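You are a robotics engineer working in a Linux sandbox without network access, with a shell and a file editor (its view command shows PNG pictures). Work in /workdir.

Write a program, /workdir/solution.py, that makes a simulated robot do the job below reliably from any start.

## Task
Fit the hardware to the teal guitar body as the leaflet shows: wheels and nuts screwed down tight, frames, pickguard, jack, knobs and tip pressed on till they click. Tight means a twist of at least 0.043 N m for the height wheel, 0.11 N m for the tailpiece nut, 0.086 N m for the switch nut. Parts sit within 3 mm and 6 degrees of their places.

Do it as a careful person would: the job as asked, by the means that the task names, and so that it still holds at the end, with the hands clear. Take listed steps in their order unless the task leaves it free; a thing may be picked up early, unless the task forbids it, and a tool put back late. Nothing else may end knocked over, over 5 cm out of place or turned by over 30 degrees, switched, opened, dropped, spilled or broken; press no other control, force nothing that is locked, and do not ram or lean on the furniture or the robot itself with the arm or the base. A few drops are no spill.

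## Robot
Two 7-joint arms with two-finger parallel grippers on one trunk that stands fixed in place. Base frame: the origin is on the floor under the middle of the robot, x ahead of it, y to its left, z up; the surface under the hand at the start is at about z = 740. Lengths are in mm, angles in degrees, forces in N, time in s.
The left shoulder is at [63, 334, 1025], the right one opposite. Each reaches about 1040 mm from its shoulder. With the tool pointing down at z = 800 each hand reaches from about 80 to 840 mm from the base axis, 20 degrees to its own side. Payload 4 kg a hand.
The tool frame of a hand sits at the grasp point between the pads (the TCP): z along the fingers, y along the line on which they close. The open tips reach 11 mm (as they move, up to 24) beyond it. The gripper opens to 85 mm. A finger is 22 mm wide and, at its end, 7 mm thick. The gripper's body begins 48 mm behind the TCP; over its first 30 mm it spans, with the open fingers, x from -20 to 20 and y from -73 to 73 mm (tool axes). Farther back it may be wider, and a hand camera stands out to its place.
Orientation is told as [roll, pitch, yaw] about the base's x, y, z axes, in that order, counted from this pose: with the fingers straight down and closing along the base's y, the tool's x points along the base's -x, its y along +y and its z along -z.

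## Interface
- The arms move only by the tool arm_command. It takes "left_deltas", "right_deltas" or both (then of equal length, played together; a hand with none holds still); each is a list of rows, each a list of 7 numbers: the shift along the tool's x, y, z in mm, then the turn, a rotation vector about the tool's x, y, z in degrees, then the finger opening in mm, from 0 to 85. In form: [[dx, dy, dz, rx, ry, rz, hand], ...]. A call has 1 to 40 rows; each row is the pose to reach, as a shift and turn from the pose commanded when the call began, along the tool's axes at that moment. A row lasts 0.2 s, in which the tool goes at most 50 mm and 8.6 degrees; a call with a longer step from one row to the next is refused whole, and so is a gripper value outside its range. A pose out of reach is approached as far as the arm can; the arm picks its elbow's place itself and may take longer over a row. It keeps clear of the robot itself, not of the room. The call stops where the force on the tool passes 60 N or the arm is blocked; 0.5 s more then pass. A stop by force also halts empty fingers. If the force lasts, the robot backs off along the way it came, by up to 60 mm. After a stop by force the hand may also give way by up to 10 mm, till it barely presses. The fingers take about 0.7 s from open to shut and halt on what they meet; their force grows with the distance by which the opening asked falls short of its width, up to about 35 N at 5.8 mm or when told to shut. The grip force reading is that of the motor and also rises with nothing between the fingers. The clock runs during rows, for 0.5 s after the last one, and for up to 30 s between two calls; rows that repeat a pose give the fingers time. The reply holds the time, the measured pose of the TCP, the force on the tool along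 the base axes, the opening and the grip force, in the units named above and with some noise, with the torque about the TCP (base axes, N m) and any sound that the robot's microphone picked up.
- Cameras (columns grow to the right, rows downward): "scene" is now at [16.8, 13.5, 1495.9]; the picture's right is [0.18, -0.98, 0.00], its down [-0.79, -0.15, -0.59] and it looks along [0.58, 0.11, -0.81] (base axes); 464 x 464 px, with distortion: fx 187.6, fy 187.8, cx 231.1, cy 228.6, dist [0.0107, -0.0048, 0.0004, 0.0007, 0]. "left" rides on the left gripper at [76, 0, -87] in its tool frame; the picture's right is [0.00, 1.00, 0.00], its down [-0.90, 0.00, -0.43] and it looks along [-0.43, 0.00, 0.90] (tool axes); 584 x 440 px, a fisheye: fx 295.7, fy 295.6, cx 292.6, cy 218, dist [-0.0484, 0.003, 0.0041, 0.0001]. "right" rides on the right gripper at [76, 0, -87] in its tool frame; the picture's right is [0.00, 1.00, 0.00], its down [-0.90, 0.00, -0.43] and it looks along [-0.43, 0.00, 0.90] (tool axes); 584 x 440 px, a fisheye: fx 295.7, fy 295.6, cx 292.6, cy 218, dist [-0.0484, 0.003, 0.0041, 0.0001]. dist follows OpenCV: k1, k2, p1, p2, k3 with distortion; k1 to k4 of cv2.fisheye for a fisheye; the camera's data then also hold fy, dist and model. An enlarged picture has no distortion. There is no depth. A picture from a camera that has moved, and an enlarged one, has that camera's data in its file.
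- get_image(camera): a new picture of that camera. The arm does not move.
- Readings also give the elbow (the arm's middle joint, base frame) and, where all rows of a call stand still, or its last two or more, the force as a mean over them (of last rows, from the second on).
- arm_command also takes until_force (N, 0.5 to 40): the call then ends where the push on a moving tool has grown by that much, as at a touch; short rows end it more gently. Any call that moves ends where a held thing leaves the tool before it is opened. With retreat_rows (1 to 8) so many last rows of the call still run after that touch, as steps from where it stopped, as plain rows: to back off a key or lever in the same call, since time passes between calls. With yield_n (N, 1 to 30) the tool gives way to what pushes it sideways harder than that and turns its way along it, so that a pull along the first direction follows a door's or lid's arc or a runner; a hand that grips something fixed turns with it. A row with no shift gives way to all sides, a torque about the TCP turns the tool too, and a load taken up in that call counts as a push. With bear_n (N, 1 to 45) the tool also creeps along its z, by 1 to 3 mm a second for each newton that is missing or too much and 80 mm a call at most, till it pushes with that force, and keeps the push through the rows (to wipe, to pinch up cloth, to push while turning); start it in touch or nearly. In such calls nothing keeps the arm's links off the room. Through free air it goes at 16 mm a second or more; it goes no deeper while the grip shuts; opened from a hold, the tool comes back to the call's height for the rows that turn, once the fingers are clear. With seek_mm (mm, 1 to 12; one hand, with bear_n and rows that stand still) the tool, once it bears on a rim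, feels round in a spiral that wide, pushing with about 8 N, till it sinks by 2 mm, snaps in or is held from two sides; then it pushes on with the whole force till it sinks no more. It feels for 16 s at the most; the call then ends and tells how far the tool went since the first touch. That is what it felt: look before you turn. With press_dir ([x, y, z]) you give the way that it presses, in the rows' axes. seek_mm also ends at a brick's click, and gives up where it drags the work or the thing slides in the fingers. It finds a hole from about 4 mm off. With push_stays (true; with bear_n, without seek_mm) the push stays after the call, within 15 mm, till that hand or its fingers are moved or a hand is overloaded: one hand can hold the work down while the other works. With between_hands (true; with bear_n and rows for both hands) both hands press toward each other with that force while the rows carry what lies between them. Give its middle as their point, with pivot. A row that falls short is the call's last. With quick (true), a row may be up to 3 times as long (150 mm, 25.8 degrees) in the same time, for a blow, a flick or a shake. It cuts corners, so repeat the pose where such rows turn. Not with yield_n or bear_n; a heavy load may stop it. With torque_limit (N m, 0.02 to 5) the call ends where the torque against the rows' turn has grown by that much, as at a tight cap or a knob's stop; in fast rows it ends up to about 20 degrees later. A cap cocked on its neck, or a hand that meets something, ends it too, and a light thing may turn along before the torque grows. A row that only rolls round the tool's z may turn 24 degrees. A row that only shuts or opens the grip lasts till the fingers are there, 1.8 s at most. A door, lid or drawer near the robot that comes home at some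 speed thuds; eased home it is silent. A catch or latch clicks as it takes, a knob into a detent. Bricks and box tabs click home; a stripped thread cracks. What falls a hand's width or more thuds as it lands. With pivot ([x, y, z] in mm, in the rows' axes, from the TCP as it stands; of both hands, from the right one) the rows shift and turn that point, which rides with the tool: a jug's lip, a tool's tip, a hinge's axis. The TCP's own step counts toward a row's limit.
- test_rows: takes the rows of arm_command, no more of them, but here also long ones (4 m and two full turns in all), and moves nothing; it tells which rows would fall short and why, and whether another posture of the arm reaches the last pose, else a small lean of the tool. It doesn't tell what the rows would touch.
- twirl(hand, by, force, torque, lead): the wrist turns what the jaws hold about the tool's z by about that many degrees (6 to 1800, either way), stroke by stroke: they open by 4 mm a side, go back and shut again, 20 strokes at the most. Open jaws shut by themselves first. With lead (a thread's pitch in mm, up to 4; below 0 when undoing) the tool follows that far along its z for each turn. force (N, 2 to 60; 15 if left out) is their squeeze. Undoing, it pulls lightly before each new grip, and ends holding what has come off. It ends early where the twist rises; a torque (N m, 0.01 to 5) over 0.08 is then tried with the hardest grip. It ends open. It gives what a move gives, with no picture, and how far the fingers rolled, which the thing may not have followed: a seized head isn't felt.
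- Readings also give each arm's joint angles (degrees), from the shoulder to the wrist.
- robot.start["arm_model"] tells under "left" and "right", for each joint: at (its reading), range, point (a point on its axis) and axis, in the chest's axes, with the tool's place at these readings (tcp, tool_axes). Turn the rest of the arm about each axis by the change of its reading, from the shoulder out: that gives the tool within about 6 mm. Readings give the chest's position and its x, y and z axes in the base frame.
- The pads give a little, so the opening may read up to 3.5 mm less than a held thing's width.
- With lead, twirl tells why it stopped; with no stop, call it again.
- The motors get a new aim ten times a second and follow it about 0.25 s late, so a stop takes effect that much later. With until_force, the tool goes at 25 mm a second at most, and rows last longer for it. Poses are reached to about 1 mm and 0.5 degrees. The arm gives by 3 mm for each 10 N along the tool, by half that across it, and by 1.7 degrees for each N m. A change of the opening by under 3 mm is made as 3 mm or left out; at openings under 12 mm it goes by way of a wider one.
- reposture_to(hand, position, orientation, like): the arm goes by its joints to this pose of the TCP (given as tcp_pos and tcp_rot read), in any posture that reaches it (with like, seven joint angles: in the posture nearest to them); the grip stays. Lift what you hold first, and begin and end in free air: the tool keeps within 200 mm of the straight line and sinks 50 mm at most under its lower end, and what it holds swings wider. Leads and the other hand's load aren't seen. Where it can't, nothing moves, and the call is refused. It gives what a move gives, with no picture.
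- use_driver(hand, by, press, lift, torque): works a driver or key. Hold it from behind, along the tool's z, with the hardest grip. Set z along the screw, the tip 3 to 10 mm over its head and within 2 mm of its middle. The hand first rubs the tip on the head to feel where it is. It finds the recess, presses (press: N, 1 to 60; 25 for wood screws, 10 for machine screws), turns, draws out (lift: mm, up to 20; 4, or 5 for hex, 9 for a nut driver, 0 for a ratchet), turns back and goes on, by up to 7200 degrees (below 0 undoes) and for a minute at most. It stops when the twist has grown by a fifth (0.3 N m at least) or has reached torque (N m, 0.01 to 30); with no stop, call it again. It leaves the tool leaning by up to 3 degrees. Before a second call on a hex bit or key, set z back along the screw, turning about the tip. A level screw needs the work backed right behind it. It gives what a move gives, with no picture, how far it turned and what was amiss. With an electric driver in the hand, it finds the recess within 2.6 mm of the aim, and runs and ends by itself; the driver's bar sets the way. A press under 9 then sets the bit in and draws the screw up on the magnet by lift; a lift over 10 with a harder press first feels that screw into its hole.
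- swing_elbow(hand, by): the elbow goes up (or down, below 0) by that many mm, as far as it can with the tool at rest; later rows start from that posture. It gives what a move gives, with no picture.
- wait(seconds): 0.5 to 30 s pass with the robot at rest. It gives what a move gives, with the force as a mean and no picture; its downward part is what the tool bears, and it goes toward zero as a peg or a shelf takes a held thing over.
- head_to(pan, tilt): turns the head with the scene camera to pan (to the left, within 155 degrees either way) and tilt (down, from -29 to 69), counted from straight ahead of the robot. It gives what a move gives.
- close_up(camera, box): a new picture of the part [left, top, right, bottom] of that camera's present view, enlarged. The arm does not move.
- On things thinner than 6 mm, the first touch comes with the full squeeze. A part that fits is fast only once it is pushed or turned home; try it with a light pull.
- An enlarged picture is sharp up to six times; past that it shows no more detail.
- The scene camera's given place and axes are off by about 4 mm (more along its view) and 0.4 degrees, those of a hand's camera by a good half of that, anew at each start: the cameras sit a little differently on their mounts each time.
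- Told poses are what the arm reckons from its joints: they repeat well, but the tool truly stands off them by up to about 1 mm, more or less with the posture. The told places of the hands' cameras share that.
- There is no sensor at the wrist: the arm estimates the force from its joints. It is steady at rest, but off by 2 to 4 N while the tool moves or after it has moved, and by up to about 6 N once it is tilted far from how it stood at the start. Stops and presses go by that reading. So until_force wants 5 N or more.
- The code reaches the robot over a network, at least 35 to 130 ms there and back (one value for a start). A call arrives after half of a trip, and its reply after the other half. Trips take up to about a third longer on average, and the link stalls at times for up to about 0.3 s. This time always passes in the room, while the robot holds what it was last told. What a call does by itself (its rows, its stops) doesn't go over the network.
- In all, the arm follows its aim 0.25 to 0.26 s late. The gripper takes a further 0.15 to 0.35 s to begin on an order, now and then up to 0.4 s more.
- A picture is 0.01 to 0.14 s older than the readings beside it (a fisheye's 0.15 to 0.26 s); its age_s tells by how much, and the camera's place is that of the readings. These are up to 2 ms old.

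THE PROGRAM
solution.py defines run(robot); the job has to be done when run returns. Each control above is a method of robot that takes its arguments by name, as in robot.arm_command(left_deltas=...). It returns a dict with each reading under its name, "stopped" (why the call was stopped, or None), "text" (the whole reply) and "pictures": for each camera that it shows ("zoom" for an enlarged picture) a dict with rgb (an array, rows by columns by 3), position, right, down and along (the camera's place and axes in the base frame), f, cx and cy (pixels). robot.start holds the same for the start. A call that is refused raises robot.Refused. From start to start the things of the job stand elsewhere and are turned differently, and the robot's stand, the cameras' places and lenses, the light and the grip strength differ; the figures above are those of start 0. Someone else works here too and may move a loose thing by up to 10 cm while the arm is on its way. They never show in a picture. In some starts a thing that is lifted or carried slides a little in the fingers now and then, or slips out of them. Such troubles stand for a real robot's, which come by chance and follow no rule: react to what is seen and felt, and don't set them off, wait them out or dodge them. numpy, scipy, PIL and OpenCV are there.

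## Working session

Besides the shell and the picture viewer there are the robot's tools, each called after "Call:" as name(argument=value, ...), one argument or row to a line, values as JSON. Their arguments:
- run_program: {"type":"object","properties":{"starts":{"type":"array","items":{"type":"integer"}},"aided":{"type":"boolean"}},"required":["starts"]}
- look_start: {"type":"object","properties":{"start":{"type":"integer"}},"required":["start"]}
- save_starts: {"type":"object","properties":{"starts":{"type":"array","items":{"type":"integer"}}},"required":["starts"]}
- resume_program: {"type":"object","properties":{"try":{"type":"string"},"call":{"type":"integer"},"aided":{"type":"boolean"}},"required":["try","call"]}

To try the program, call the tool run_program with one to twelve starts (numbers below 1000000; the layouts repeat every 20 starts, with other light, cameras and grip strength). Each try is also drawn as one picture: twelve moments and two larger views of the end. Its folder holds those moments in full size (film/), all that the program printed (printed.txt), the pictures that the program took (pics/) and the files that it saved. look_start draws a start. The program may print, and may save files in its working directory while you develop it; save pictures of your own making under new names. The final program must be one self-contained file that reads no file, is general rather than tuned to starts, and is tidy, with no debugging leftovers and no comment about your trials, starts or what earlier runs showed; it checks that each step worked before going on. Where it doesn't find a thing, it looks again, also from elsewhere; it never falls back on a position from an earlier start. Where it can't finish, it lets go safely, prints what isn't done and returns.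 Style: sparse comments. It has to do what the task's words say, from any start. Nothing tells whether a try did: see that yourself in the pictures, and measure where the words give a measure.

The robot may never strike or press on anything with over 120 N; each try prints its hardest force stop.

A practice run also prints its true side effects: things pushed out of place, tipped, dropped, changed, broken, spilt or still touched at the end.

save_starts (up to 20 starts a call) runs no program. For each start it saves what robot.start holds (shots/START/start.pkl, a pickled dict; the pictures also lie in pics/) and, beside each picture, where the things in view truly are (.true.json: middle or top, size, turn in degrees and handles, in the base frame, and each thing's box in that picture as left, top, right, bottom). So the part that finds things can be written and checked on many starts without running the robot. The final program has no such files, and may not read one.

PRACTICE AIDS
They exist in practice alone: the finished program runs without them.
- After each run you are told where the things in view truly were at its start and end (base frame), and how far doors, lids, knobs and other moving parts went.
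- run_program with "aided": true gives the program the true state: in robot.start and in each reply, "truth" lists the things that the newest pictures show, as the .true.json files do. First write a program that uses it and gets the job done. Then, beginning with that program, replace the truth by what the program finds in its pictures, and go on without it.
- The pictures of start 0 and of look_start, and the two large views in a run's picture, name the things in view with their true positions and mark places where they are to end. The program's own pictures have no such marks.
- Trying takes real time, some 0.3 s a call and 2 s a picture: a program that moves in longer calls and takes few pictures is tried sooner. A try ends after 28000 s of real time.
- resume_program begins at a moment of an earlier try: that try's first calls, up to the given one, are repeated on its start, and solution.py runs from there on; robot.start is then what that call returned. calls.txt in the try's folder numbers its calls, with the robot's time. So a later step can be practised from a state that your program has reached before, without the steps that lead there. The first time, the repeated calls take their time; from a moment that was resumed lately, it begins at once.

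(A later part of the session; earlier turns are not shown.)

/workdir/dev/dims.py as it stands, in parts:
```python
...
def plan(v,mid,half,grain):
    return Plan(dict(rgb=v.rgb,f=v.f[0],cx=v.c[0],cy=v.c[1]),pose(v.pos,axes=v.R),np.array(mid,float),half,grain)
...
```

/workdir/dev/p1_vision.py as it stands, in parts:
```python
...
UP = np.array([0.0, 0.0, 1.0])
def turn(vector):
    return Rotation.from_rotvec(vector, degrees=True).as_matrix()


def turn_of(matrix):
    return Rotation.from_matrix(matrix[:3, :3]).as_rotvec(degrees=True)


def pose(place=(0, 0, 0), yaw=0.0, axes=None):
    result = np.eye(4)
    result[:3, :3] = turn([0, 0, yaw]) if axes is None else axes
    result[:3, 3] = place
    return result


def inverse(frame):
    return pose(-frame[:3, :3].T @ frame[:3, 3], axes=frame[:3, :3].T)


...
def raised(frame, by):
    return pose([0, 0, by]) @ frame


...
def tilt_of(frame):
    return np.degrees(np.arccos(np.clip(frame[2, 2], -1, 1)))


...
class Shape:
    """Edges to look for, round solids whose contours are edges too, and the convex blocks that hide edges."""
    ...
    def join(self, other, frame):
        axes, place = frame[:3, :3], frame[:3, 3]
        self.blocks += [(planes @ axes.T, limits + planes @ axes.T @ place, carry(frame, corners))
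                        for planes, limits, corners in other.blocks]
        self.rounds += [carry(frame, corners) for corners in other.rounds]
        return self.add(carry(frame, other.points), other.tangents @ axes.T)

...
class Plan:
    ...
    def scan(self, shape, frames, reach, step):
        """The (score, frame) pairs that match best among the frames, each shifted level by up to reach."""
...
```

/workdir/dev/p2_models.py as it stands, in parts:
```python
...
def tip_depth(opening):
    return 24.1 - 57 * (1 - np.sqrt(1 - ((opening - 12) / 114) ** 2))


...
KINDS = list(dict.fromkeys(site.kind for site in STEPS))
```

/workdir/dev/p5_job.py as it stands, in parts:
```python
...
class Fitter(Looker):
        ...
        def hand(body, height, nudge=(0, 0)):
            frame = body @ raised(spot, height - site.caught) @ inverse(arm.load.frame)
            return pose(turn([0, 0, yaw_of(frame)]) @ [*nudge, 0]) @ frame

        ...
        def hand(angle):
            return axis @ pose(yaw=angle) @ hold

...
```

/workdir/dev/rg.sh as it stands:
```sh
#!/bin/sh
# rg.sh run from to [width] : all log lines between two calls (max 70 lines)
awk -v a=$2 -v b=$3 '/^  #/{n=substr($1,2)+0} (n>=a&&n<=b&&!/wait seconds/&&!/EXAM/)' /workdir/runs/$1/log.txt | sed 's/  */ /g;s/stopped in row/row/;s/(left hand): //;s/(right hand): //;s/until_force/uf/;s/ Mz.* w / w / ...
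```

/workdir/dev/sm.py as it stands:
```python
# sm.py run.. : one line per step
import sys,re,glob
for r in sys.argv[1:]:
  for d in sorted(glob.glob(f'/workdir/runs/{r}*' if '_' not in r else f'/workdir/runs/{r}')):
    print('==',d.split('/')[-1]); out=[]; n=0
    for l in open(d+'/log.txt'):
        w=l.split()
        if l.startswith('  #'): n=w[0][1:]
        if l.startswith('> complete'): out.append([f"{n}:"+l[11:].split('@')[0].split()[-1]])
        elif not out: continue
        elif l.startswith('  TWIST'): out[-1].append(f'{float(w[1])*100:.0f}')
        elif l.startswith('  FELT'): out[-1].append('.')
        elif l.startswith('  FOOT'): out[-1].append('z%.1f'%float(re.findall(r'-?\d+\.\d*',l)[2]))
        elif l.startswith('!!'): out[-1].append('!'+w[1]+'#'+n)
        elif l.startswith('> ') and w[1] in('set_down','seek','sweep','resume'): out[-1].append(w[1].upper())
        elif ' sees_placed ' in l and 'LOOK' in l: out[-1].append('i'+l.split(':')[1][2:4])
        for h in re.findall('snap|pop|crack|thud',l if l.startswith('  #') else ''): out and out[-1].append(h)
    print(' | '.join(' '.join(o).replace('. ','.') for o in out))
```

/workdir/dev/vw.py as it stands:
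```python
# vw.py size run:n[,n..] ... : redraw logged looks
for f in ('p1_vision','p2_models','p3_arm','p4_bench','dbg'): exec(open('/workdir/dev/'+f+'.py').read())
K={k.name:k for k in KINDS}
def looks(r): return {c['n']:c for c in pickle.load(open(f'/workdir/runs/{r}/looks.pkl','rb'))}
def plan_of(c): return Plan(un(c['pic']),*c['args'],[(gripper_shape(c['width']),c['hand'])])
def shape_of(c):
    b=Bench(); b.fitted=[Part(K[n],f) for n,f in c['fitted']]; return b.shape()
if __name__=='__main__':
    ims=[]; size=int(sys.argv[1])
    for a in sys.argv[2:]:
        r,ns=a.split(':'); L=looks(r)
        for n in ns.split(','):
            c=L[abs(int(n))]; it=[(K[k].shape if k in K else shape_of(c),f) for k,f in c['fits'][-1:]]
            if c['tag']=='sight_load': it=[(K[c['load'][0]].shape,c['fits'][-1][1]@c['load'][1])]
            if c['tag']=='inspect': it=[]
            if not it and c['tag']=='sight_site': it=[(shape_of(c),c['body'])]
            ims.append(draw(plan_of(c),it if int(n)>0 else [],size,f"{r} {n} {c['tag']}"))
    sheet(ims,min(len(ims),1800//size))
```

Call:
run_program(
  starts=[113,114,115,116,118,119,4,8,121,123],
  aided=true,
)

```text
start 113: the program ran to its end; ended at 1667 s after 871 calls; force stops 0; side effects: none; picture: runs/030_start113/film.png
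truly, at the start (base frame, mm): cream pickup middle [399.0, -398.0, 753.0], turned -82.0 degrees; black pickup middle [379.0, -267.0, 753.0], turned -172.0 degrees; guitar bridge middle [545.0, 562.0, 747.0], turned -160.0 degrees; tailpiece middle [547.0, 366.0, 748.0], turned -146.0 degrees; control plate middle [659.0, 457.0, 753.0], turned -77.0 degrees; switch ring middle [654.0, -373.0, 753.0], turned -117.0 degrees; pickup frame middle [593.0, -226.0, 744.0], turned -96.0 degrees; pickup frame middle [475.0, -300.0, 744.0], turned 102.0 degrees; height wheel middle [727.0, 358.0, 744.0], turned 72.0 degrees; tailpiece nut middle [395.0, 618.0, 747.0], turned -79.0 degrees; height wheel middle [837.0, 446.0, 744.0], turned 173.0 degrees; tailpiece nut middle [478.0, 339.0, 747.0], turned -20.0 degrees; gold dome knob middle [493.0, 582.0, 749.0], turned -42.0 degrees; gold dome knob middle [536.0, 468.0, 749.0], turned -156.0 degrees; gold dome knob middle [363.0, 187.0, 749.0], turned 11.0 degrees; gold dome knob middle [415.0, 509.0, 749.0], turned 53.0 degrees
truly, at the end (base frame, mm): cream pickup middle [549.0, 32.0, 788.0], turned -89.0 degrees; black pickup middle [548.0, -54.0, 788.0], turned -89.0 degrees; guitar bridge middle [548.0, 82.0, 804.0], turned 90.0 degrees; tailpiece middle [549.0, 132.0, 798.0], turned -90.0 degrees; control plate middle [445.0, 158.0, 788.0], turned 90.0 degrees; switch ring middle [636.0, -65.0, 788.0], turned -87.0 degrees; pickup frame middle [548.0, 32.0, 791.0], turned -89.0 degrees; pickup frame middle [548.0, -54.0, 791.0], turned 90.0 degrees; height wheel middle [511.0, 82.0, 793.0], turned 42.0 degrees; tailpiece nut middle [589.0, 132.0, 803.0], turned -158.0 degrees; height wheel middle [585.0, 82.0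, 793.0], turned 143.0 degrees; tailpiece nut middle [507.0, 132.0, 803.0], turned -68.0 degrees; gold dome knob middle [445.0, 180.0, 799.0], turned -88.0 degrees; gold dome knob middle [445.0, 92.0, 799.0], turned 150.0 degrees; gold dome knob middle [445.0, 224.0, 799.0], turned 26.0 degrees; gold dome knob middle [445.0, 136.0, 799.0], turned -7.0 degrees

start 114: the program ran to its end; ended at 1472 s after 723 calls; force stops 0; side effects: none; picture: runs/030_start114/film.png
truly, at the start (base frame, mm): cream pickup middle [375.0, -354.0, 753.0], turned -83.0 degrees; black pickup middle [373.0, -428.0, 753.0], turned 171.0 degrees; guitar bridge middle [370.0, 338.0, 747.0], turned -124.0 degrees; tailpiece middle [507.0, 405.0, 748.0], turned -88.0 degrees; control plate middle [640.0, 310.0, 753.0], turned -79.0 degrees; switch ring middle [596.0, -484.0, 753.0], turned -81.0 degrees; pickup frame middle [476.0, -338.0, 744.0], turned -80.0 degrees; pickup frame middle [510.0, -437.0, 744.0], turned -78.0 degrees; height wheel middle [368.0, 247.0, 744.0], turned 37.0 degrees; tailpiece nut middle [725.0, 235.0, 747.0], turned -86.0 degrees; height wheel middle [465.0, 237.0, 744.0], turned 156.0 degrees; tailpiece nut middle [378.0, 410.0, 747.0], turned 74.0 degrees; gold dome knob middle [464.0, 454.0, 749.0], turned 108.0 degrees; gold dome knob middle [314.0, 59.0, 749.0], turned -84.0 degrees; gold dome knob middle [418.0, 447.0, 749.0], turned -69.0 degrees; gold dome knob middle [568.0, 353.0, 749.0], turned -171.0 degrees
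truly, at the end (base frame, mm): cream pickup middle [498.0, -67.0, 788.0], turned 90.0 degrees; black pickup middle [498.0, -154.0, 788.0], turned 90.0 degrees; guitar bridge middle [498.0, -18.0, 804.0], turned -90.0 degrees; tailpiece middle [499.0, 32.0, 798.0], turned -90.0 degrees; control plate middle [395.0, 57.0, 788.0], turned 90.0 degrees; switch ring middle [586.0, -165.0, 788.0], turned -28.0 degrees; pickup frame middle [498.0, -68.0, 791.0], turned -90.0 degrees; pickup frame middle [498.0, -154.0, 791.0], turned -90.0 degrees; height wheel middle [535.0, -18.0, 793.0], turned -8.0 degrees; tailpiece nut middle [457.0, 32.0, 803.0], turned -134.0 degrees; height wheel middle [461.0, -18.0, 793.0], turned 127.0 degrees; tailpiece nut middle [539.0, 32.0, 803.0], turned 11.0 degrees; gold dome knob middle [395.0, 124.0, 799.0], turned 63.0 degrees; gold dome knob middle [395.0, -8.0, 799.0], turned -116.0 degrees; gold dome knob middle [395.0, 80.0, 799.0], turned -129.0 degrees; gold dome knob middle [395.0, 36.0, 799.0], turned 144.0 degrees

start 115: the program ran to its end; ended at 1509 s after 740 calls; force stops 0; side effects: none; picture: runs/030_start115/film.png
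truly, at the start (base frame, mm): cream pickup middle [438.0, -481.0, 753.0], turned -125.0 degrees; black pickup middle [447.0, -352.0, 753.0], turned -70.0 degrees; guitar bridge middle [373.0, 251.0, 747.0], turned -26.0 degrees; tailpiece middle [484.0, 316.0, 748.0], turned 163.0 degrees; control plate middle [697.0, 327.0, 753.0], turned -85.0 degrees; switch ring middle [689.0, -494.0, 753.0], turned -104.0 degrees; pickup frame middle [556.0, -418.0, 744.0], turned -87.0 degrees; pickup frame middle [841.0, -321.0, 744.0], turned 6.0 degrees; height wheel middle [543.0, 501.0, 744.0], turned 136.0 degrees; tailpiece nut middle [397.0, 388.0, 747.0], turned 82.0 degrees; height wheel middle [564.0, 246.0, 744.0], turned -138.0 degrees; tailpiece nut middle [583.0, 295.0, 747.0], turned -7.0 degrees; gold dome knob middle [362.0, 143.0, 749.0], turned 128.0 degrees; gold dome knob middle [490.0, 231.0, 749.0], turned -129.0 degrees; gold dome knob middle [493.0, 402.0, 749.0], turned -174.0 degrees; gold dome knob middle [421.0, 326.0, 749.0], turned -67.0 degrees
truly, at the end (base frame, mm): cream pickup middle [548.0, -68.0, 788.0], turned -90.0 degrees; black pickup middle [548.0, -154.0, 788.0], turned -90.0 degrees; guitar bridge middle [548.0, -18.0, 804.0], turned -90.0 degrees; tailpiece middle [548.0, 32.0, 798.0], turned 90.0 degrees; control plate middle [445.0, 57.0, 788.0], turned 90.0 degrees; switch ring middle [636.0, -164.0, 788.0], turned 4.0 degrees; pickup frame middle [548.0, -68.0, 791.0], turned -91.0 degrees; pickup frame middle [548.0, -154.0, 791.0], turned 90.0 degrees; tailpiece nut middle [589.0, 32.0, 803.0], turned 35.0 degrees; tailpiece nut middle [507.0, 32.0, 803.0], turned -55.0 degrees; gold dome knob middle [445.0, 124.0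, 799.0], turned 128.0 degrees; gold dome knob middle [445.0, -8.0, 799.0], turned -159.0 degrees; gold dome knob middle [445.0, 80.0, 799.0], turned 141.0 degrees; gold dome knob middle [445.0, 36.0, 799.0], turned -96.0 degrees; switch nut middle [636.0, -165.0, 793.0], turned 130.0 degrees; switch tip middle [636.0, -164.0, 810.0], turned -115.0 degrees
SKIPPED jack@(75.0, 128.0) the body was not where it had been seen

start 116: the program ran to its end; ended at 1528 s after 757 calls; force stops 0; side effects: none; picture: runs/030_start116/film.png
truly, at the start (base frame, mm): cream pickup middle [456.0, -258.0, 753.0], turned 122.0 degrees; black pickup middle [436.0, -350.0, 753.0], turned -157.0 degrees; guitar bridge middle [411.0, 385.0, 747.0], turned 68.0 degrees; tailpiece middle [555.0, 541.0, 748.0], turned -94.0 degrees; control plate middle [647.0, 435.0, 753.0], turned -89.0 degrees; switch ring middle [759.0, -375.0, 753.0], turned -82.0 degrees; pickup frame middle [553.0, -230.0, 744.0], turned -93.0 degrees; pickup frame middle [543.0, -352.0, 744.0], turned 93.0 degrees; height wheel middle [460.0, 336.0, 744.0], turned 80.0 degrees; tailpiece nut middle [802.0, 345.0, 747.0], turned -38.0 degrees; height wheel middle [738.0, 368.0, 744.0], turned 16.0 degrees; tailpiece nut middle [694.0, 331.0, 747.0], turned -168.0 degrees; gold dome knob middle [742.0, 156.0, 749.0], turned 10.0 degrees; gold dome knob middle [541.0, 327.0, 749.0], turned 165.0 degrees; gold dome knob middle [446.0, 531.0, 749.0], turned -105.0 degrees; gold dome knob middle [591.0, 466.0, 749.0], turned -112.0 degrees
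truly, at the end (base frame, mm): cream pickup middle [549.0, 32.0, 788.0], turned 90.0 degrees; black pickup middle [549.0, -54.0, 788.0], turned -90.0 degrees; guitar bridge middle [548.0, 82.0, 804.0], turned 90.0 degrees; tailpiece middle [549.0, 132.0, 798.0], turned -90.0 degrees; control plate middle [445.0, 158.0, 788.0], turned 90.0 degrees; switch ring middle [636.0, -65.0, 788.0], turned -53.0 degrees; pickup frame middle [548.0, 32.0, 791.0], turned -90.0 degrees; pickup frame middle [548.0, -54.0, 791.0], turned 90.0 degrees; height wheel middle [511.0, 82.0, 793.0], turned 49.0 degrees; tailpiece nut middle [589.0, 132.0, 803.0], turned -71.0 degrees; height wheel middle [585.0, 82.0, 793.0], turned -14.0 degrees; tailpiece nut middle [507.0, 132.0, 803.0], turned 142.0 degrees; gold dome knob middle [445.0, 224.0, 799.0], turned 10.0 degrees; gold dome knob middle [445.0, 92.0, 799.0], turned 134.0 degrees; gold dome knob middle [445.0, 180.0, 799.0], turned -149.0 degrees; gold dome knob middle [445.0, 136.0, 799.0], turned -157.0 degrees

start 118: the program ran to its end; ended at 1548 s after 774 calls; force stops 0; side effects: none; picture: runs/030_start118/film.png
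truly, at the start (base frame, mm): cream pickup middle [388.0, -283.0, 753.0], turned 159.0 degrees; black pickup middle [467.0, -299.0, 753.0], turned 93.0 degrees; guitar bridge middle [424.0, 329.0, 747.0], turned -167.0 degrees; tailpiece middle [490.0, 392.0, 748.0], turned 10.0 degrees; control plate middle [669.0, 346.0, 753.0], turned -90.0 degrees; switch ring middle [547.0, -426.0, 753.0], turned -63.0 degrees; pickup frame middle [605.0, -311.0, 744.0], turned -91.0 degrees; pickup frame middle [852.0, -366.0, 744.0], turned -84.0 degrees; height wheel middle [396.0, 440.0, 744.0], turned -134.0 degrees; tailpiece nut middle [380.0, 326.0, 747.0], turned -113.0 degrees; height wheel middle [616.0, 335.0, 744.0], turned -132.0 degrees; tailpiece nut middle [722.0, 310.0, 747.0], turned 14.0 degrees; gold dome knob middle [575.0, 308.0, 749.0], turned 160.0 degrees; gold dome knob middle [416.0, 534.0, 749.0], turned 59.0 degrees; gold dome knob middle [464.0, 546.0, 749.0], turned -20.0 degrees; gold dome knob middle [459.0, 480.0, 749.0], turned 13.0 degrees
truly, at the end (base frame, mm): cream pickup middle [548.0, -17.0, 788.0], turned 90.0 degrees; black pickup middle [548.0, -103.0, 788.0], turned 90.0 degrees; guitar bridge middle [547.0, 33.0, 804.0], turned 90.0 degrees; tailpiece middle [548.0, 82.0, 798.0], turned 90.0 degrees; control plate middle [601.0, 252.0, 744.0], turned -172.0 degrees; switch ring middle [636.0, -115.0, 788.0], turned -26.0 degrees; pickup frame middle [548.0, -18.0, 791.0], turned -90.0 degrees; pickup frame middle [548.0, -104.0, 791.0], turned -90.0 degrees; height wheel middle [585.0, 32.0, 793.0], turned -175.0 degrees; tailpiece nut middle [589.0, 82.0, 803.0], turned -148.0 degrees; height wheel middle [511.0, 32.0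, 793.0], turned -162.0 degrees; tailpiece nut middle [507.0, 82.0, 803.0], turned -39.0 degrees; gold dome knob middle [445.0, 86.0, 799.0], turned 132.0 degrees; gold dome knob middle [445.0, 42.0, 799.0], turned -15.0 degrees; gold dome knob middle [445.0, 174.0, 799.0], turned -87.0 degrees; gold dome knob middle [445.0, 130.0, 799.0], turned -41.0 degrees
SKIPPED control plate@(-103.0, 75.5) no hand can get at the control plate

start 119: the program ran to its end; ended at 1409 s after 683 calls; force stops 0; side effects: none; picture: runs/030_start119/film.png
truly, at the start (base frame, mm): cream pickup middle [409.0, -125.0, 753.0], turned 111.0 degrees; black pickup middle [453.0, -228.0, 753.0], turned 118.0 degrees; guitar bridge middle [494.0, 461.0, 747.0], turned 2.0 degrees; tailpiece middle [546.0, 448.0, 748.0], turned -180.0 degrees; control plate middle [650.0, 541.0, 753.0], turned -89.0 degrees; switch ring middle [635.0, -291.0, 753.0], turned -64.0 degrees; pickup frame middle [579.0, -121.0, 744.0], turned 51.0 degrees; pickup frame middle [758.0, -263.0, 744.0], turned -154.0 degrees; height wheel middle [507.0, 568.0, 744.0], turned -137.0 degrees; tailpiece nut middle [545.0, 629.0, 747.0], turned -1.0 degrees; height wheel middle [707.0, 445.0, 744.0], turned 110.0 degrees; tailpiece nut middle [619.0, 424.0, 747.0], turned -20.0 degrees; gold dome knob middle [465.0, 572.0, 749.0], turned 141.0 degrees; gold dome knob middle [389.0, 462.0, 749.0], turned 15.0 degrees; gold dome knob middle [456.0, 638.0, 749.0], turned -61.0 degrees; gold dome knob middle [455.0, 506.0, 749.0], turned -152.0 degrees
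truly, at the end (base frame, mm): cream pickup middle [548.0, 133.0, 788.0], turned 90.0 degrees; black pickup middle [548.0, 47.0, 788.0], turned 90.0 degrees; guitar bridge middle [548.0, 182.0, 804.0], turned -90.0 degrees; tailpiece middle [548.0, 232.0, 798.0], turned 90.0 degrees; control plate middle [445.0, 258.0, 788.0], turned -90.0 degrees; switch ring middle [636.0, 36.0, 788.0], turned -36.0 degrees; pickup frame middle [548.0, 132.0, 791.0], turned 90.0 degrees; pickup frame middle [548.0, 46.0, 791.0], turned -91.0 degrees; height wheel middle [585.0, 182.0, 793.0], turned 178.0 degrees; tailpiece nut middle [589.0, 232.0, 803.0], turned -64.0 degrees; height wheel middle [511.0, 182.0, 793.0], turned 79.0 degrees; tailpiece nut middle [507.0, 232.0, 803.0], turned -70.0 degrees; gold dome knob middle [445.0, 236.0, 799.0], turned 96.0 degrees; gold dome knob middle [445.0, 324.0, 799.0], turned -15.0 degrees; gold dome knob middle [445.0, 280.0, 799.0], turned -106.0 degrees; gold dome knob middle [445.0, 192.0, 799.0], turned 164.0 degrees

start 4: the program ran to its end; ended at 1683 s after 854 calls; force stops 0; side effects: none; picture: runs/030_start4/film.png
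truly, at the start (base frame, mm): cream pickup middle [534.0, -241.0, 753.0], turned -105.0 degrees; black pickup middle [352.0, -306.0, 753.0], turned -90.0 degrees; guitar bridge middle [756.0, 437.0, 747.0], turned -98.0 degrees; tailpiece middle [514.0, 571.0, 748.0], turned 143.0 degrees; control plate middle [616.0, 451.0, 753.0], turned -92.0 degrees; switch ring middle [667.0, -321.0, 753.0], turned -68.0 degrees; pickup frame middle [399.0, -214.0, 744.0], turned 123.0 degrees; pickup frame middle [821.0, -224.0, 744.0], turned -73.0 degrees; height wheel middle [717.0, 386.0, 744.0], turned -73.0 degrees; tailpiece nut middle [347.0, 629.0, 747.0], turned 163.0 degrees; height wheel middle [541.0, 425.0, 744.0], turned -157.0 degrees; tailpiece nut middle [519.0, 487.0, 747.0], turned 101.0 degrees; gold dome knob middle [396.0, 487.0, 749.0], turned 138.0 degrees; gold dome knob middle [422.0, 578.0, 749.0], turned -155.0 degrees; gold dome knob middle [459.0, 404.0, 749.0], turned 133.0 degrees; gold dome knob middle [367.0, 440.0, 749.0], turned 96.0 degrees
truly, at the end (base frame, mm): cream pickup middle [498.0, 82.0, 788.0], turned -90.0 degrees; black pickup middle [498.0, -3.0, 788.0], turned -90.0 degrees; guitar bridge middle [498.0, 132.0, 804.0], turned -90.0 degrees; tailpiece middle [498.0, 183.0, 798.0], turned 90.0 degrees; control plate middle [395.0, 208.0, 788.0], turned 90.0 degrees; switch ring middle [586.0, -14.0, 788.0], turned -39.0 degrees; pickup frame middle [498.0, 82.0, 791.0], turned 90.0 degrees; pickup frame middle [498.0, -4.0, 791.0], turned -90.0 degrees; height wheel middle [535.0, 132.0, 793.0], turned -103.0 degrees; tailpiece nut middle [539.0, 182.0, 803.0], turned 88.0 degrees; height wheel middle [461.0, 132.0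, 793.0], turned 159.0 degrees; tailpiece nut middle [457.0, 182.0, 803.0], turned 41.0 degrees; gold dome knob middle [395.0, 186.0, 799.0], turned 93.0 degrees; gold dome knob middle [395.0, 274.0, 799.0], turned -61.0 degrees; gold dome knob middle [395.0, 142.0, 799.0], turned 102.0 degrees; gold dome knob middle [395.0, 230.0, 799.0], turned 67.0 degrees

start 8: the program ran to its end; ended at 1554 s after 755 calls; force stops 0; side effects: none; picture: runs/030_start8/film.png
truly, at the start (base frame, mm): cream pickup middle [465.0, -269.0, 753.0], turned -175.0 degrees; black pickup middle [399.0, -387.0, 753.0], turned -114.0 degrees; guitar bridge middle [686.0, 513.0, 747.0], turned -126.0 degrees; tailpiece middle [506.0, 328.0, 748.0], turned 0.0 degrees; control plate middle [778.0, 293.0, 753.0], turned -94.0 degrees; switch ring middle [742.0, -410.0, 753.0], turned -65.0 degrees; pickup frame middle [553.0, -289.0, 744.0], turned -92.0 degrees; pickup frame middle [516.0, -387.0, 744.0], turned -87.0 degrees; height wheel middle [580.0, 360.0, 744.0], turned -113.0 degrees; tailpiece nut middle [498.0, 500.0, 747.0], turned -36.0 degrees; height wheel middle [409.0, 576.0, 744.0], turned -171.0 degrees; tailpiece nut middle [429.0, 400.0, 747.0], turned -179.0 degrees; gold dome knob middle [480.0, 428.0, 749.0], turned -90.0 degrees; gold dome knob middle [445.0, 315.0, 749.0], turned 175.0 degrees; gold dome knob middle [597.0, 405.0, 749.0], turned -109.0 degrees; gold dome knob middle [374.0, 283.0, 749.0], turned -149.0 degrees
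truly, at the end (base frame, mm): cream pickup middle [548.0, -17.0, 788.0], turned -90.0 degrees; black pickup middle [548.0, -103.0, 788.0], turned -90.0 degrees; guitar bridge middle [548.0, 32.0, 804.0], turned -89.0 degrees; tailpiece middle [548.0, 82.0, 798.0], turned 90.0 degrees; control plate middle [445.0, 108.0, 788.0], turned 90.0 degrees; switch ring middle [636.0, -115.0, 788.0], turned -13.0 degrees; pickup frame middle [548.0, -18.0, 791.0], turned -90.0 degrees; pickup frame middle [548.0, -104.0, 791.0], turned -90.0 degrees; height wheel middle [511.0, 32.0, 793.0], turned -159.0 degrees; tailpiece nut middle [589.0, 82.0, 803.0], turned -96.0 degrees; height wheel middle [585.0, 32.0, 793.0], turned 114.0 degrees; tailpiece nut middle [507.0, 82.0, 803.0], turned 122.0 degrees; gold dome knob middle [445.0, 42.0, 799.0], turned -135.0 degrees; gold dome knob middle [445.0, 130.0, 799.0], turned -41.0 degrees; gold dome knob middle [445.0, 86.0, 799.0], turned -152.0 degrees; gold dome knob middle [445.0, 174.0, 799.0], turned -149.0 degrees

start 121: the program ran to its end; ended at 1613 s after 814 calls; force stops 0; side effects: none; picture: runs/030_start121/film.png
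truly, at the start (base frame, mm): cream pickup middle [382.0, -163.0, 753.0], turned 17.0 degrees; black pickup middle [422.0, -289.0, 753.0], turned 85.0 degrees; guitar bridge middle [398.0, 530.0, 747.0], turned 119.0 degrees; tailpiece middle [569.0, 462.0, 748.0], turned -4.0 degrees; control plate middle [641.0, 501.0, 753.0], turned -105.0 degrees; switch ring middle [765.0, -245.0, 753.0], turned -127.0 degrees; pickup frame middle [858.0, -148.0, 744.0], turned -109.0 degrees; pickup frame middle [553.0, -182.0, 744.0], turned -117.0 degrees; height wheel middle [384.0, 383.0, 744.0], turned -93.0 degrees; tailpiece nut middle [450.0, 612.0, 747.0], turned 21.0 degrees; height wheel middle [526.0, 458.0, 744.0], turned 136.0 degrees; tailpiece nut middle [446.0, 417.0, 747.0], turned -5.0 degrees; gold dome knob middle [352.0, 143.0, 749.0], turned 48.0 degrees; gold dome knob middle [738.0, 539.0, 749.0], turned -1.0 degrees; gold dome knob middle [508.0, 373.0, 749.0], turned -39.0 degrees; gold dome knob middle [496.0, 530.0, 749.0], turned -70.0 degrees
truly, at the end (base frame, mm): cream pickup middle [548.0, 82.0, 788.0], turned 90.0 degrees; black pickup middle [548.0, -3.0, 788.0], turned 90.0 degrees; guitar bridge middle [548.0, 132.0, 804.0], turned 90.0 degrees; tailpiece middle [549.0, 182.0, 798.0], turned -90.0 degrees; control plate middle [445.0, 208.0, 788.0], turned 90.0 degrees; switch ring middle [637.0, -14.0, 788.0], turned -97.0 degrees; pickup frame middle [548.0, -4.0, 791.0], turned -90.0 degrees; pickup frame middle [548.0, 82.0, 791.0], turned -89.0 degrees; tailpiece nut middle [589.0, 182.0, 803.0], turned -54.0 degrees; tailpiece nut middle [507.0, 182.0, 803.0], turned -46.0 degrees; gold dome knob middle [445.0, 274.0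, 799.0], turned 78.0 degrees; gold dome knob middle [445.0, 230.0, 799.0], turned -31.0 degrees; gold dome knob middle [445.0, 142.0, 799.0], turned -57.0 degrees; gold dome knob middle [445.0, 186.0, 799.0], turned -116.0 degrees; switch nut middle [636.0, -15.0, 793.0], turned 158.0 degrees; switch tip middle [636.0, -15.0, 810.0], turned -176.0 degrees
SKIPPED jack@(75.0, 128.0) the body was not where it had been seen

start 123: the simulator could not run this start; take another
```

```bash
cd /workdir/dev && python3 sm.py 030
```

```text
== 030_start113
81:tailpiece .z2.9 i82 | 103:wheel .z3.6 3 6 5 28 27 19 11 28 i82 | 145:wheel .z4.0 4 7 29 18 25 10 27 16 i81 | 187:bridge .z9.9 i83 | 206:nut .z16.6 -2 0 -1 -1 26 17 11 28 29 14 13 20 i83 | 263:nut .z16.4 -2 -1 -2 -0 20 14 13 18 28 12 12 24 i79 | 320:pickup .z-11.8 i79 | 341:pickup .z-12.3 i85 | 360:pickguard .z2.4 !press#383 RESUME i10 !resume#386 SEEK ................!insert#453 ............z7.9 snap i86 | 502:frame .z0.9 snap i83 | 525:frame !pick#531 !pick#534 SEEK .z1.0 snap i81 | 561:jack ..z-3.9 snap i78 | 592:plate .z2.5 i81 | 612:knob ................!insert#674 SET_DOWN .z-0.1 .z3.5 snap i71 | 702:knob .z3.8 snap i72 | 725:knob .z3.5 snap i72 | 748:knob .z3.8 snap i73 | 771:ring .z1.6 i85 | 791:nut .z7.7 -1 -1 2 -3 35 19 7 27 31 21 9 22 i73 | 845:tip .z19.3 snap i78
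== 030_start114
82:tailpiece .z2.6 i82 | 103:wheel ..z3.8 3 7 29 18 19 10 27 16 i80 | 148:wheel .z4.3 4 5 28 11 14 9 26 16 i81 | 190:bridge .z10.0 i83 | 209:nut .z16.4 24 23 3 18 19 23 11 15 i81 | 256:nut .z16.6 14 25 16 1 4 24 17 4 i79 | 303:pickup .z-12.3 i79 | 325:pickup .z-11.9 i83 | 344:pickguard .z7.3 snap i85 | 367:frame .z1.5 snap i84 | 390:frame ..z1.4 snap i82 | 416:jack .z-6.3 snap i79 | 439:plate .z1.9 i81 | 460:knob ................!insert#522 SET_DOWN .z0.4 .z3.7 snap i71 | 550:knob .z3.8 snap i72 | 573:knob .z4.3 snap i72 | 596:knob ..z3.5 snap i73 | 622:ring .z2.4 i83 | 643:nut .z7.6 -0 -1 -0 -0 15 9 29 4 10 5 21 10 i74 | 697:tip .z19.8 snap i78
== 030_start115
83:tailpiece .z2.8 i80 | 103:wheel .z3.8 6 5 27 11 13 24 24 23 i81 | 145:wheel .z4.1 3 7 5 17 32 15 25 19 i80 | 187:bridge .z10.3 i79 | 206:nut .z16.4 10 7 28 3 11 8 4 29 i80 | 253:nut .z16.6 -9 21 14 6 10 30 19 4 i74 | 300:pickup .z-12.0 i82 | 321:pickup .z-11.9 i83 | 340:pickguard .....z8.2 snap i83 | 375:frame .z0.6 snap i84 | 398:frame SET_DOWN z-48.0 ....z1.0 snap i82 | 442:jack .z-3.9 !press#469 RESUME !sight_site#475 RESUME !sight_site#481 RESUME !sight_site#487 RESUME !sight_site#493 RESUME !sight_site#499 RESUME !sight_site#505 RESUME !sight_site#511 | 513:plate .z2.5 i77 | 532:knob .z3.9 snap i74 | 555:knob ..z3.5 snap i74 | 581:knob .....z3.6 snap i74 | 616:knob .z3.8 snap i73 | 639:ring .z2.5 i85 | 660:nut .z7.9 1 -0 -2 1 9 22 24 15 13 21 24 10 i76 | 714:tip .z19.8 snap i77
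== 030_start116
81:tailpiece .z2.4 i82 | 104:wheel .......z3.4 0 8 24 3 18 3 25 13 i82 | 164:wheel .z4.0 4 -0 8 19 18 10 13 19 i81 | 206:bridge .z10.1 i84 | 225:nut .z16.4 16 10 -0 10 23 8 21 14 i84 | 272:nut .z16.8 25 24 -6 38 21 24 2 11 i81 | 319:pickup .z-12.4 i79 | 341:pickup .z-12.2 i84 | 360:pickguard ..z7.1 snap i84 | 386:frame .z1.0 snap i84 | 409:frame ..z0.6 snap i82 | 435:jack ..z-6.1 snap i78 | 466:plate .z1.4 i83 | 486:knob ................!insert#548 SET_DOWN .z0.8 .z3.0 snap i73 | 576:knob ....z3.7 snap i75 | 608:knob .z3.5 snap i73 | 631:knob ..z3.9 snap i75 | 657:ring .z1.4 i83 | 677:nut .z7.9 1 -1 -0 1 14 1 26 12 15 2 19 17 i78 | 731:tip .z20.0 snap i80
== 030_start118
80:tailpiece .z2.6 i84 | 101:wheel .z3.8 3 5 30 24 11 9 23 21 i82 | 143:wheel !pick#151 !pick#154 SEEK .z3.7 1 2 3 15 18 30 18 33 i82 | 200:bridge .z11.7 i85 | 219:nut .z16.5 35 23 7 29 29 2 14 20 i83 | 266:nut .z16.2 8 14 26 22 24 14 32 19 i79 | 313:pickup .z-11.5 i81 | 335:pickup .z-12.2 i84 | 354:pickguard ...z7.7 snap i82 | 383:frame .z1.1 snap i84 | 406:frame !insert#415 SEEK ..z0.8 snap i80 | 444:jack .......z-5.9 snap i80 | 490:plate !insert#499 SEEK SWEEP SWEEP SWEEP SWEEP SWEEP SWEEP SWEEP !complete#501 | 504:knob .z3.4 snap i72 | 526:knob .z4.1 snap i74 | 549:knob ................!insert#611 SET_DOWN .z0.3 .z4.0 snap i73 | 639:knob .z2.1 snap i74 | 662:ring .z1.9 i81 | 682:nut !insert#691 SEEK .z7.8 -1 -1 -1 -1 31 18 10 53 25 13 10 11 i76 | 748:tip .z19.6 snap i76
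== 030_start119
80:tailpiece .z2.6 i81 | 102:wheel .z3.8 0 -1 4 6 15 25 14 15 15 25 12 17 i81 | 154:wheel .z3.9 1 4 5 24 28 14 14 25 i80 | 196:bridge .z10.2 i82 | 215:nut .z16.7 15 10 5 20 23 9 3 26 i81 | 262:nut .z16.6 18 7 16 15 24 7 20 18 i80 | 309:pickup .z-12.1 i79 | 328:pickup .z-12.4 i85 | 347:pickguard ...z7.2 snap i84 | 377:frame .z1.3 snap i83 | 400:frame ..z0.9 snap i79 | 426:jack ..z-3.9 snap i77 | 454:plate .z1.9 i84 | 473:knob .z4.1 snap i74 | 496:knob .z3.8 snap i71 | 519:knob ....z4.0 snap i73 | 551:knob .z4.1 snap i72 | 574:ring ....z-1.2 i83 | 603:nut .z7.7 -0 -1 -0 1 11 16 13 18 23 14 5 26 i75 | 657:tip .z19.6 snap i77
== 030_start121
82:tailpiece .z2.9 i82 | 103:wheel .z4.0 1 2 2 8 4 17 13 3 4 17 9 5 i82 | 155:wheel .z4.2 1 4 5 20 20 9 1 18 i81 | 197:bridge !pick#205 !pick#208 SEEK .z10.2 i84 | 231:nut .z16.6 16 16 7 11 12 10 10 8 i82 | 278:nut .z16.5 1 16 8 6 6 4 8 5 6 14 12 4 3 14 14 3 i79 | 343:pickup .z-11.9 i81 | 362:pickup .z-12.0 i87 | 382:pickguard ..z7.4 snap i86 | 408:frame .z1.3 snap i85 | 431:frame ..z0.7 snap i83 | 457:jack SET_DOWN z-47.4 .z-3.7 !press#493 RESUME !sight_site#499 RESUME !sight_site#505 RESUME !sight_site#511 RESUME !sight_site#517 RESUME !sight_site#523 RESUME !sight_site#529 RESUME !sight_site#535 | 537:plate .z2.2 i79 | 556:knob ................!insert#618 SET_DOWN .z-0.3 ..z3.3 snap i72 | 649:knob ..z3.6 snap i72 | 675:knob .z3.8 snap i72 | 698:knob ..z3.9 snap i74 | 724:ring .z3.2 i84 | 744:nut .z7.8 11 26 2 -5 11 12 18 18 i79 | 788:tip .z19.8 snap i81
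== 030_start123
112:tailpiece .z3.1 i81 | 132:wheel .z3.8 3 4 34 25 24 13 32 26 i80 | 174:wheel .z3.9 5 9 0 36 41 25 8 23 i80 | 216:bridge .z10.2 i81 | 235:nut .z16.2 24 17 19 22 17 34 15 18 i82 | 282:nut !pick#285 SEEK !pick#295 SEEK !pick#307 !pick#315 !pick#318 SEEK !pick#326 !pick#334 !pick#342 | 343:pickup .z-11.9 i82 | 362:pickup .z-13.3 i85 | 381:pickguard .z7.2 snap i87 | 404:frame .z1.8 snap i85 | 427:frame .z1.6 snap i83 | 450:jack ................!insert#513 SET_DOWN !set_down#514 SET_DOWN !set_down#514 SET_DOWN !set_down#514 SET_DOWN !set_down#514 SET_DOWN !set_down#514 SET_DOWN !set_down#514 SET_DOWN !set_down#514
== 030_start4
82:tailpiece .z4.6 i77 | 104:wheel .z3.7 -2 -5 6 22 22 26 -6 34 i79 | 146:wheel .z3.9 1 3 2 5 6 28 14 7 0 18 10 12 i79 | 198:bridge .z10.3 i82 | 217:nut .z16.1 -0 -4 1 -2 -1 8 11 3 4 20 12 1 13 17 16 4 i81 | 283:nut .z16.7 4 11 25 13 11 1 23 24 i78 | 330:pickup .z-11.9 i81 | 351:pickup .z-12.1 i82 | 370:pickguard .z8.8 snap i85 | 393:frame .z1.1 snap i84 | 416:frame ..z1.5 snap i79 | 442:jack ..z-3.2 snap i74 | 470:plate .z2.2 i77 | 490:knob .....z3.4 snap i72 | 525:knob .z4.0 snap i72 | 548:knob !insert#557 SEEK ................!insert#622 SET_DOWN .z0.6 .z3.8 snap i69 | 650:knob SET_DOWN z-46.9 ................!insert#725 SET_DOWN .z0.2 .z3.8 snap i69 | 753:ring .z1.7 i82 | 774:nut .z7.8 -13 -3 1 0 21 10 13 -2 -10 27 19 6 i76 | 828:tip .z19.3 snap i80
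== 030_start8
81:tailpiece .z2.7 i77 | 102:wheel .z4.1 4 5 20 14 12 2 18 14 i79 | 144:wheel .z4.8 1 6 19 8 14 6 22 12 i77 | 186:bridge .z10.2 i77 | 205:nut .z16.5 -1 -0 0 3 0 13 2 15 7 5 24 17 i80 | 262:nut .z16.5 4 -2 0 3 18 6 10 20 19 8 14 13 i75 | 319:pickup !pick#329 SEEK .z-11.6 i76 | 352:pickup .z-12.2 i79 | 371:pickguard !insert#380 SEEK !pick#391 !pick#395 SEEK !pick#402 SEEK .z7.9 snap i84 | 427:frame !pick#430 SEEK .z1.1 snap i80 | 457:frame .z1.2 snap i75 | 480:jack ....z-3.9 snap i73 | 517:plate .z3.6 i79 | 537:knob !insert#546 SEEK .z4.2 snap i67 | 572:knob .z4.0 snap i69 | 595:knob SET_DOWN z-45.8 .z3.9 snap i72 | 631:knob .z3.8 snap i69 | 654:ring .z2.0 i81 | 675:nut .z8.5 1 -0 -7 1 8 6 15 22 24 10 12 21 i73 | 729:tip .z19.3 snap i77
```

```bash
cd /workdir/dev; for s in 113 114 116 118 121 4 123; do awk -v d=$s '/^> insert/{if(n>5) print d,k,side,look,h,s; n=0;s=""} /LOOK.*sight_load/{look=$2" "$4" "$5} /HELD/{h=$0} /FELT/{n++;k=$2;side=$3; if(n<7) s=s sprintf(" %.1f",$6)} END{if(n>5) print d,k,side,look,h,s}' ../runs/030_start$s/log.txt; done | sed 's/other://g; s/  */ /g' | cut -c1-200; echo; grep -h -B1 "HELD" ../runs/030_start114/log.txt | grep -v "^--" | paste - - | sed -E 's/other://g; s/  */ /g; s/fit.*HELD//' | sed -n 13,19p
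```

```text
113 pickguard right 405 0.62 0.51 HELD [ 9.36 -0.82 -14.65] [ -2.93 0.19 179.96] 10.4 10.5 10.2 10.3 10.3 10.1
113 pickguard right 460 0.65 0.65 HELD [ 9.67 -0.95 -14.62] [ -3.49 0.21 179.85] 9.8 9.6 9.5 9.8 9.6 9.6
113 knob left 626 0.84 0.34 HELD [ -0.4 -0.23 -34.76] [ -13.74 3.94 -149.66] 7.6 10.1 10.5 9.5 10.1 10.6
114 knob left 474 0.81 0.75 HELD [ -0.13 0.11 -28.29] [ 15.83 0.03 179.09] 8.2 8.2 10.7 8.3 8.2 8.4
116 height_wheel left 118 0.87 0.87 HELD [ 1.22 0.01 -25.66] [ 0.04 -0.02 -164.96] 23.2 23.1 23.8 22.5 23.3 23.6
116 knob left 500 0.84 0.79 HELD [ -0.44 0.07 -29.43] [ -14.48 8.47 -119.52] 8.9 9.2 9.2 9.0 8.9 10.7
118 jack right 458 0.78 0.77 HELD [ 2.69 -0.04 -39.13] [ 9.12 -5.4 -119.6 ] -0.7 -1.6 -0.7 -1.6 -1.5 -0.3
118 knob left 563 0.78 0.72 HELD [ -0.26 -0.04 -30.32] [ 12.44 4.89 134.42] 7.9 8.1 8.2 7.8 11.3 7.9
121 knob left 570 0.84 0.78 HELD [ -0.32 0.26 -29.59] [ -12.13 5.3 -134.56] 8.2 8.3 10.4 10.0 9.7 10.2
4 knob left 574 0.79 0.71 HELD [ -0.61 0.12 -28.16] [ 17.7 2.4 164.52] 8.6 8.7 8.8 12.8 8.6 8.7
4 knob left 677 0.79 0.73 HELD [ -0.66 0.03 -29.8 ] [ 9.23 12.42 74.41] 8.3 8.2 10.4 8.2 8.2 9.4
123 jack right 465 0.68 0.62 HELD [ -4.05 0.25 -42.71] [ -21.78 12.36 -118.3 ] -1.9 -2.0 -1.8 -1.8 -2.0 -2.0

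 LOOK 455 sight_load 0.79 0.79  [ 1.26 -0.2 -21.48] [-0.08 0.1 -0.1 ]
 LOOK 474 sight_load 0.81 0.75  [ -0.13 0.11 -28.29] [ 15.83 0.03 179.09]
 LOOK 541 sight_load 0.82 0.78  [ 0.6 0.17 -27.29] [ 0.1 -0.02 30.11]
 LOOK 564 sight_load 0.81 0.77  [ 1.08 0.16 -27.69] [ -0.26 -0.18 165.2 ]
 LOOK 587 sight_load 0.82 0.77  [ 0.2 0.12 -27.9 ] [ 0.05 -0.13 149.9 ]
 LOOK 610 sight_load 0.78 0.76  [ 0.56 0.1 -28.5 ] [ 0.15 0.04 149.99]
 LOOK 638 sight_load 0.73 0.69  [ 0.71 0.06 -20.73] [ -0.13 -0.03 -105.01]
```

```bash
cd /workdir/dev && python3 vw.py 360 030_start114:474,-474,541 030_start113:626,-626 030_start123:465,-465 030_start118:458 030_start113:405,460; ./rg.sh 030_start113 612 627 | cut -c1-120
```

```text
 LOOK 613 sees_placed conte:0.81
 TRUTH [('control plate', [-103.5, 75.9, 0.7], [0.0, 2.0], 0, 90.0)]
> complete knob@(-103.0, 9.5) [1316s]
> pick left knob[537.6 468.4 740. ] knob@(-103.0, 9.5) [1317s]
 #614 1192.2 l 11r w31 > 536.4 469.3 844.2 | -0.3 0.1 150.2 F -1.7 0.1 0.3 w 30.8 0.1 
 LOOK 616 examine knoob:0.67 taiut:0.50 fit 0.73 tone [-0.48 0.48 0.88]
 #617 1194.6 l 3r w31 > 536.7 467.8 793.9 | -0.2 -0.1 150.2 F 0.7 0.6 0.0 w 30.8 0.0 
 #618 1196.5 l 7r w31 uf=9 > 536.8 468.3 767.7 | -0.2 0.0 150.2 F 0.3 1.1 3.2 w 30.8 0.1 
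 #619 1197.9 l 2r w0 > 536.8 468.4 767.5 | -0.2 0.0 150.2 F 0.3 1.0 3.1 w 18.9 36.9 
 #620 1199.1 l 3r w0 > 536.5 468.6 779.9 | -0.2 0.0 150.2 F 0.8 1.4 -0.8 w 18.9 36.5 
> insert left knob@(-103.0, 9.5) [1329s]
 #621 1203.6 l 19r w0 > 445.5 91.6 852.6 | -0.1 0.0 105.0 F -0.2 1.2 -1.4 w 18.4 36.6 
 LOOK 623 sight_site other:0.75 other:0.70 fit 0.52 [548.47 82.38 787.11] [-0. 0. 0.23]
 LOCAL [-0.12 0.36 0. ] [0. -0. -0.]
 #624 1206.3 l 2r w0 > 445.7 90.6 852.2 | -0.1 0.0 105.0 F 0.2 1.8 -1.7 w 18.4 36.7 
 LOOK 626 sight_load other:0.84 other:0.34 fit 0.60 [444.8 94.89 844.63] [-9.73 7.32 104.67]
 HELD [-0.4 -0.23 -34.76] [-13.74 3.94 -149.66]
 #627 1209.0 l 3r w0 > 445.9 86.3 841.1 | -0.2 -10.8 105.4 F 0.9 0.8 1.6 w 18.4 37.0 
```

View /workdir/pics/t.png

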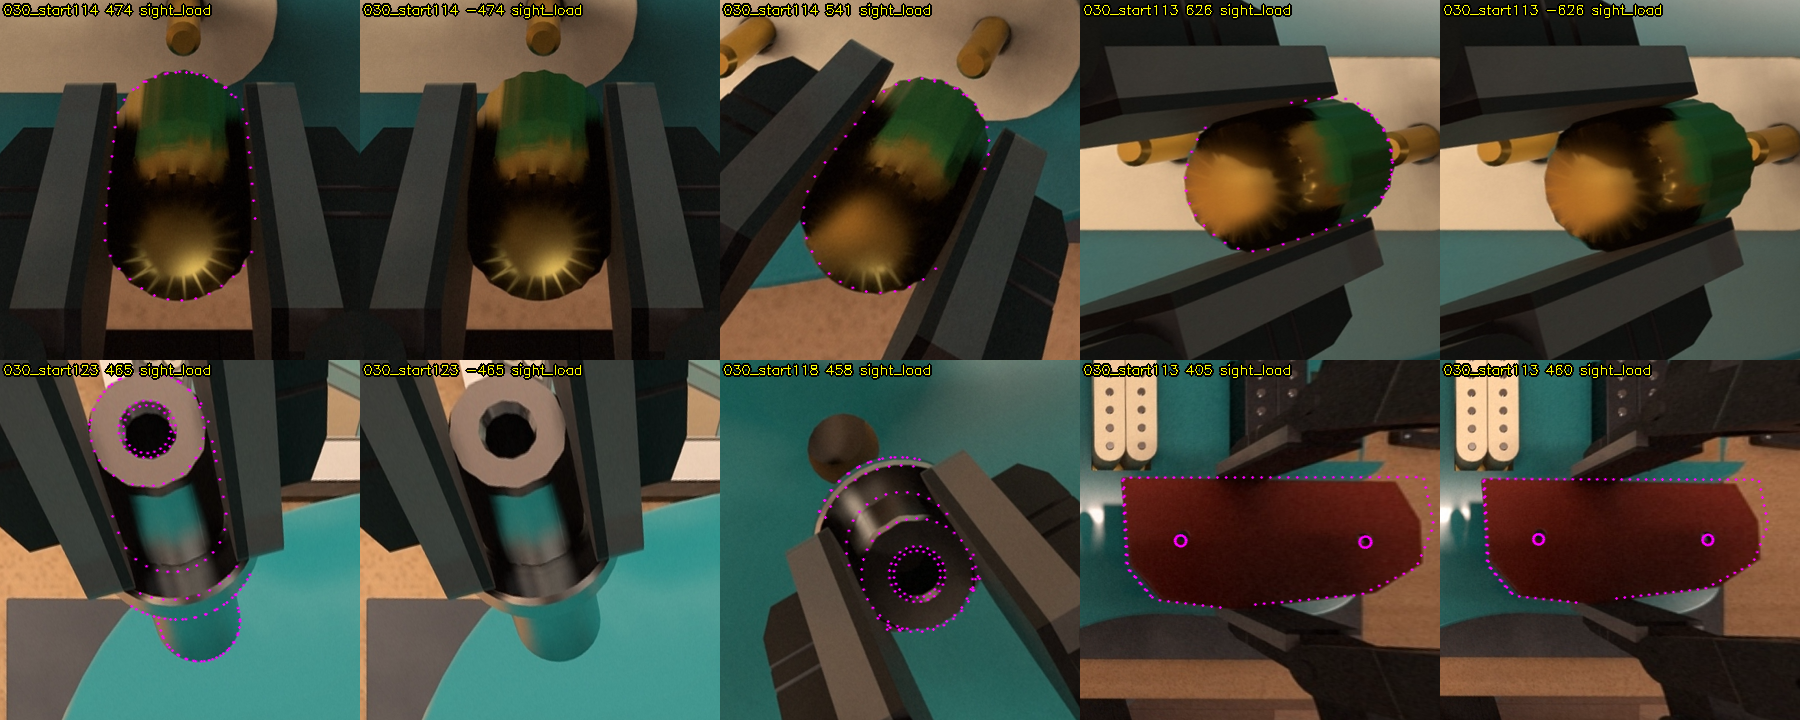

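```bash
cd /workdir/dev && cat > ih.py <<'E'
exec(open('vw.py').read().split("if __name__")[0])
from multiprocessing import Pool
def one(d):
    out=[]
    for n,c in looks(d).items():
        if c['tag']!='sight_load': continue
        kind,held=K[c['load'][0]],c['load'][1]; plan=plan_of(c); hand=c['hand']; shape=Shape().join(kind.shape,held)
        pads=np.array([0,0,3-tip_depth(c['width'])])
        a=plan.scan(shape,[hand],1.5,0.5)[0]
        b=plan.scan(shape,[raised(hand,z) for z in np.arange(-12,3,0.75)],1.5,0.5)[0]
        s=plan.scan(shape,[hand@pose(pads+z*UP,axes=turn([0,p,0]))@pose(-pads) for z in np.arange(-9,5,1.5) for p in np.arange(-8,9)*(3 if kind.period else 5)],6,0.5)[0]
        r=pose(-pads)@inverse(hand)@s[1]@pose(pads)
        out.append((kind.name,d[9:],n,a[0],b[0],(b[1]-hand)[2,3],s[0],turn_of(r)[1],r[0,3],r[2,3],tilt_of(hand)))
    return out
R=sum(Pool(2).map(one,[d.split('/')[-1] for r in sys.argv[1:] for d in sorted(glob.glob(f'/workdir/runs/{r}*'))]),[])
for k in KINDS:
    v=[r for r in R if r[0]==k.name]; print(k.name,len(v),'median %.2f'%np.median([r[3] for r in v]))
    for r in v:
        if max(r[4],r[6])>r[3]+0.045 or r[3]<0.62: print('   %s:%d steady %.2f | down %.2f z%.1f | free %.2f pitch %.0f x%.1f z%.1f | tilt %.0f'%r[1:])
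E
time python3 ih.py 030
```

```text
tailpiece 10 median 0.78
height wheel 20 median 0.82
bridge 10 median 0.80
tailpiece nut 19 median 0.73
pickup 20 median 0.70
   123:376 steady 0.42 | down 0.84 z-6.0 | free 0.84 pitch 0 x1.1 z-6.1 | tilt 6
   8:347 steady 0.60 | down 0.60 z0.0 | free 0.60 pitch 0 x0.5 z0.0 | tilt 0
pickguard 12 median 0.81
   113:374 steady 0.45 | down 0.50 z-3.8 | free 0.53 pitch -3 x1.3 z-9.0 | tilt 0
   113:405 steady 0.52 | down 0.54 z1.5 | free 0.63 pitch -3 x-0.6 z4.5 | tilt 0
   4:384 steady 0.58 | down 0.63 z-3.8 | free 0.76 pitch 6 x-1.8 z3.0 | tilt 0
   8:416 steady 0.63 | down 0.72 z2.2 | free 0.74 pitch 0 x-0.6 z3.0 | tilt 3
pickup frame 20 median 0.78
jack 10 median 0.72
   115:456 steady 0.69 | down 0.69 z0.0 | free 0.75 pitch -5 x-0.5 z1.5 | tilt 6
   121:484 steady 0.72 | down 0.76 z-1.5 | free 0.79 pitch -5 x1.7 z-1.5 | tilt 1
   123:465 steady 0.63 | down 0.68 z-0.8 | free 0.69 pitch 0 x1.4 z-2.0 | tilt 21
control plate 8 median 0.77
knob 43 median 0.78
   113:626 steady 0.35 | down 0.81 z-5.2 | free 0.84 pitch 10 x0.5 z-7.5 | tilt 0
   114:474 steady 0.75 | down 0.75 z1.5 | free 0.81 pitch 10 x1.5 z-1.5 | tilt 0
   116:500 steady 0.79 | down 0.81 z0.8 | free 0.84 pitch 15 x0.5 z-0.0 | tilt 0
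   118:563 steady 0.71 | down 0.73 z-1.5 | free 0.76 pitch 10 x1.0 z-3.0 | tilt 1
   121:570 steady 0.78 | down 0.80 z-1.5 | free 0.84 pitch 10 x1.6 z-1.5 | tilt 0
   4:574 steady 0.71 | down 0.77 z0.8 | free 0.79 pitch 10 x0.0 z-0.0 | tilt 3
   4:677 steady 0.74 | down 0.74 z0.8 | free 0.79 pitch 15 x1.2 z-1.5 | tilt 0
switch ring 9 median 0.71
   119:589 steady 0.69 | down 0.70 z1.5 | free 0.74 pitch -5 x1.8 z-3.0 | tilt 0
switch nut 9 median 0.79
switch tip 9 median 0.72
real	0m51.922s
user	1m26.205s
sys	0m0.850s
```

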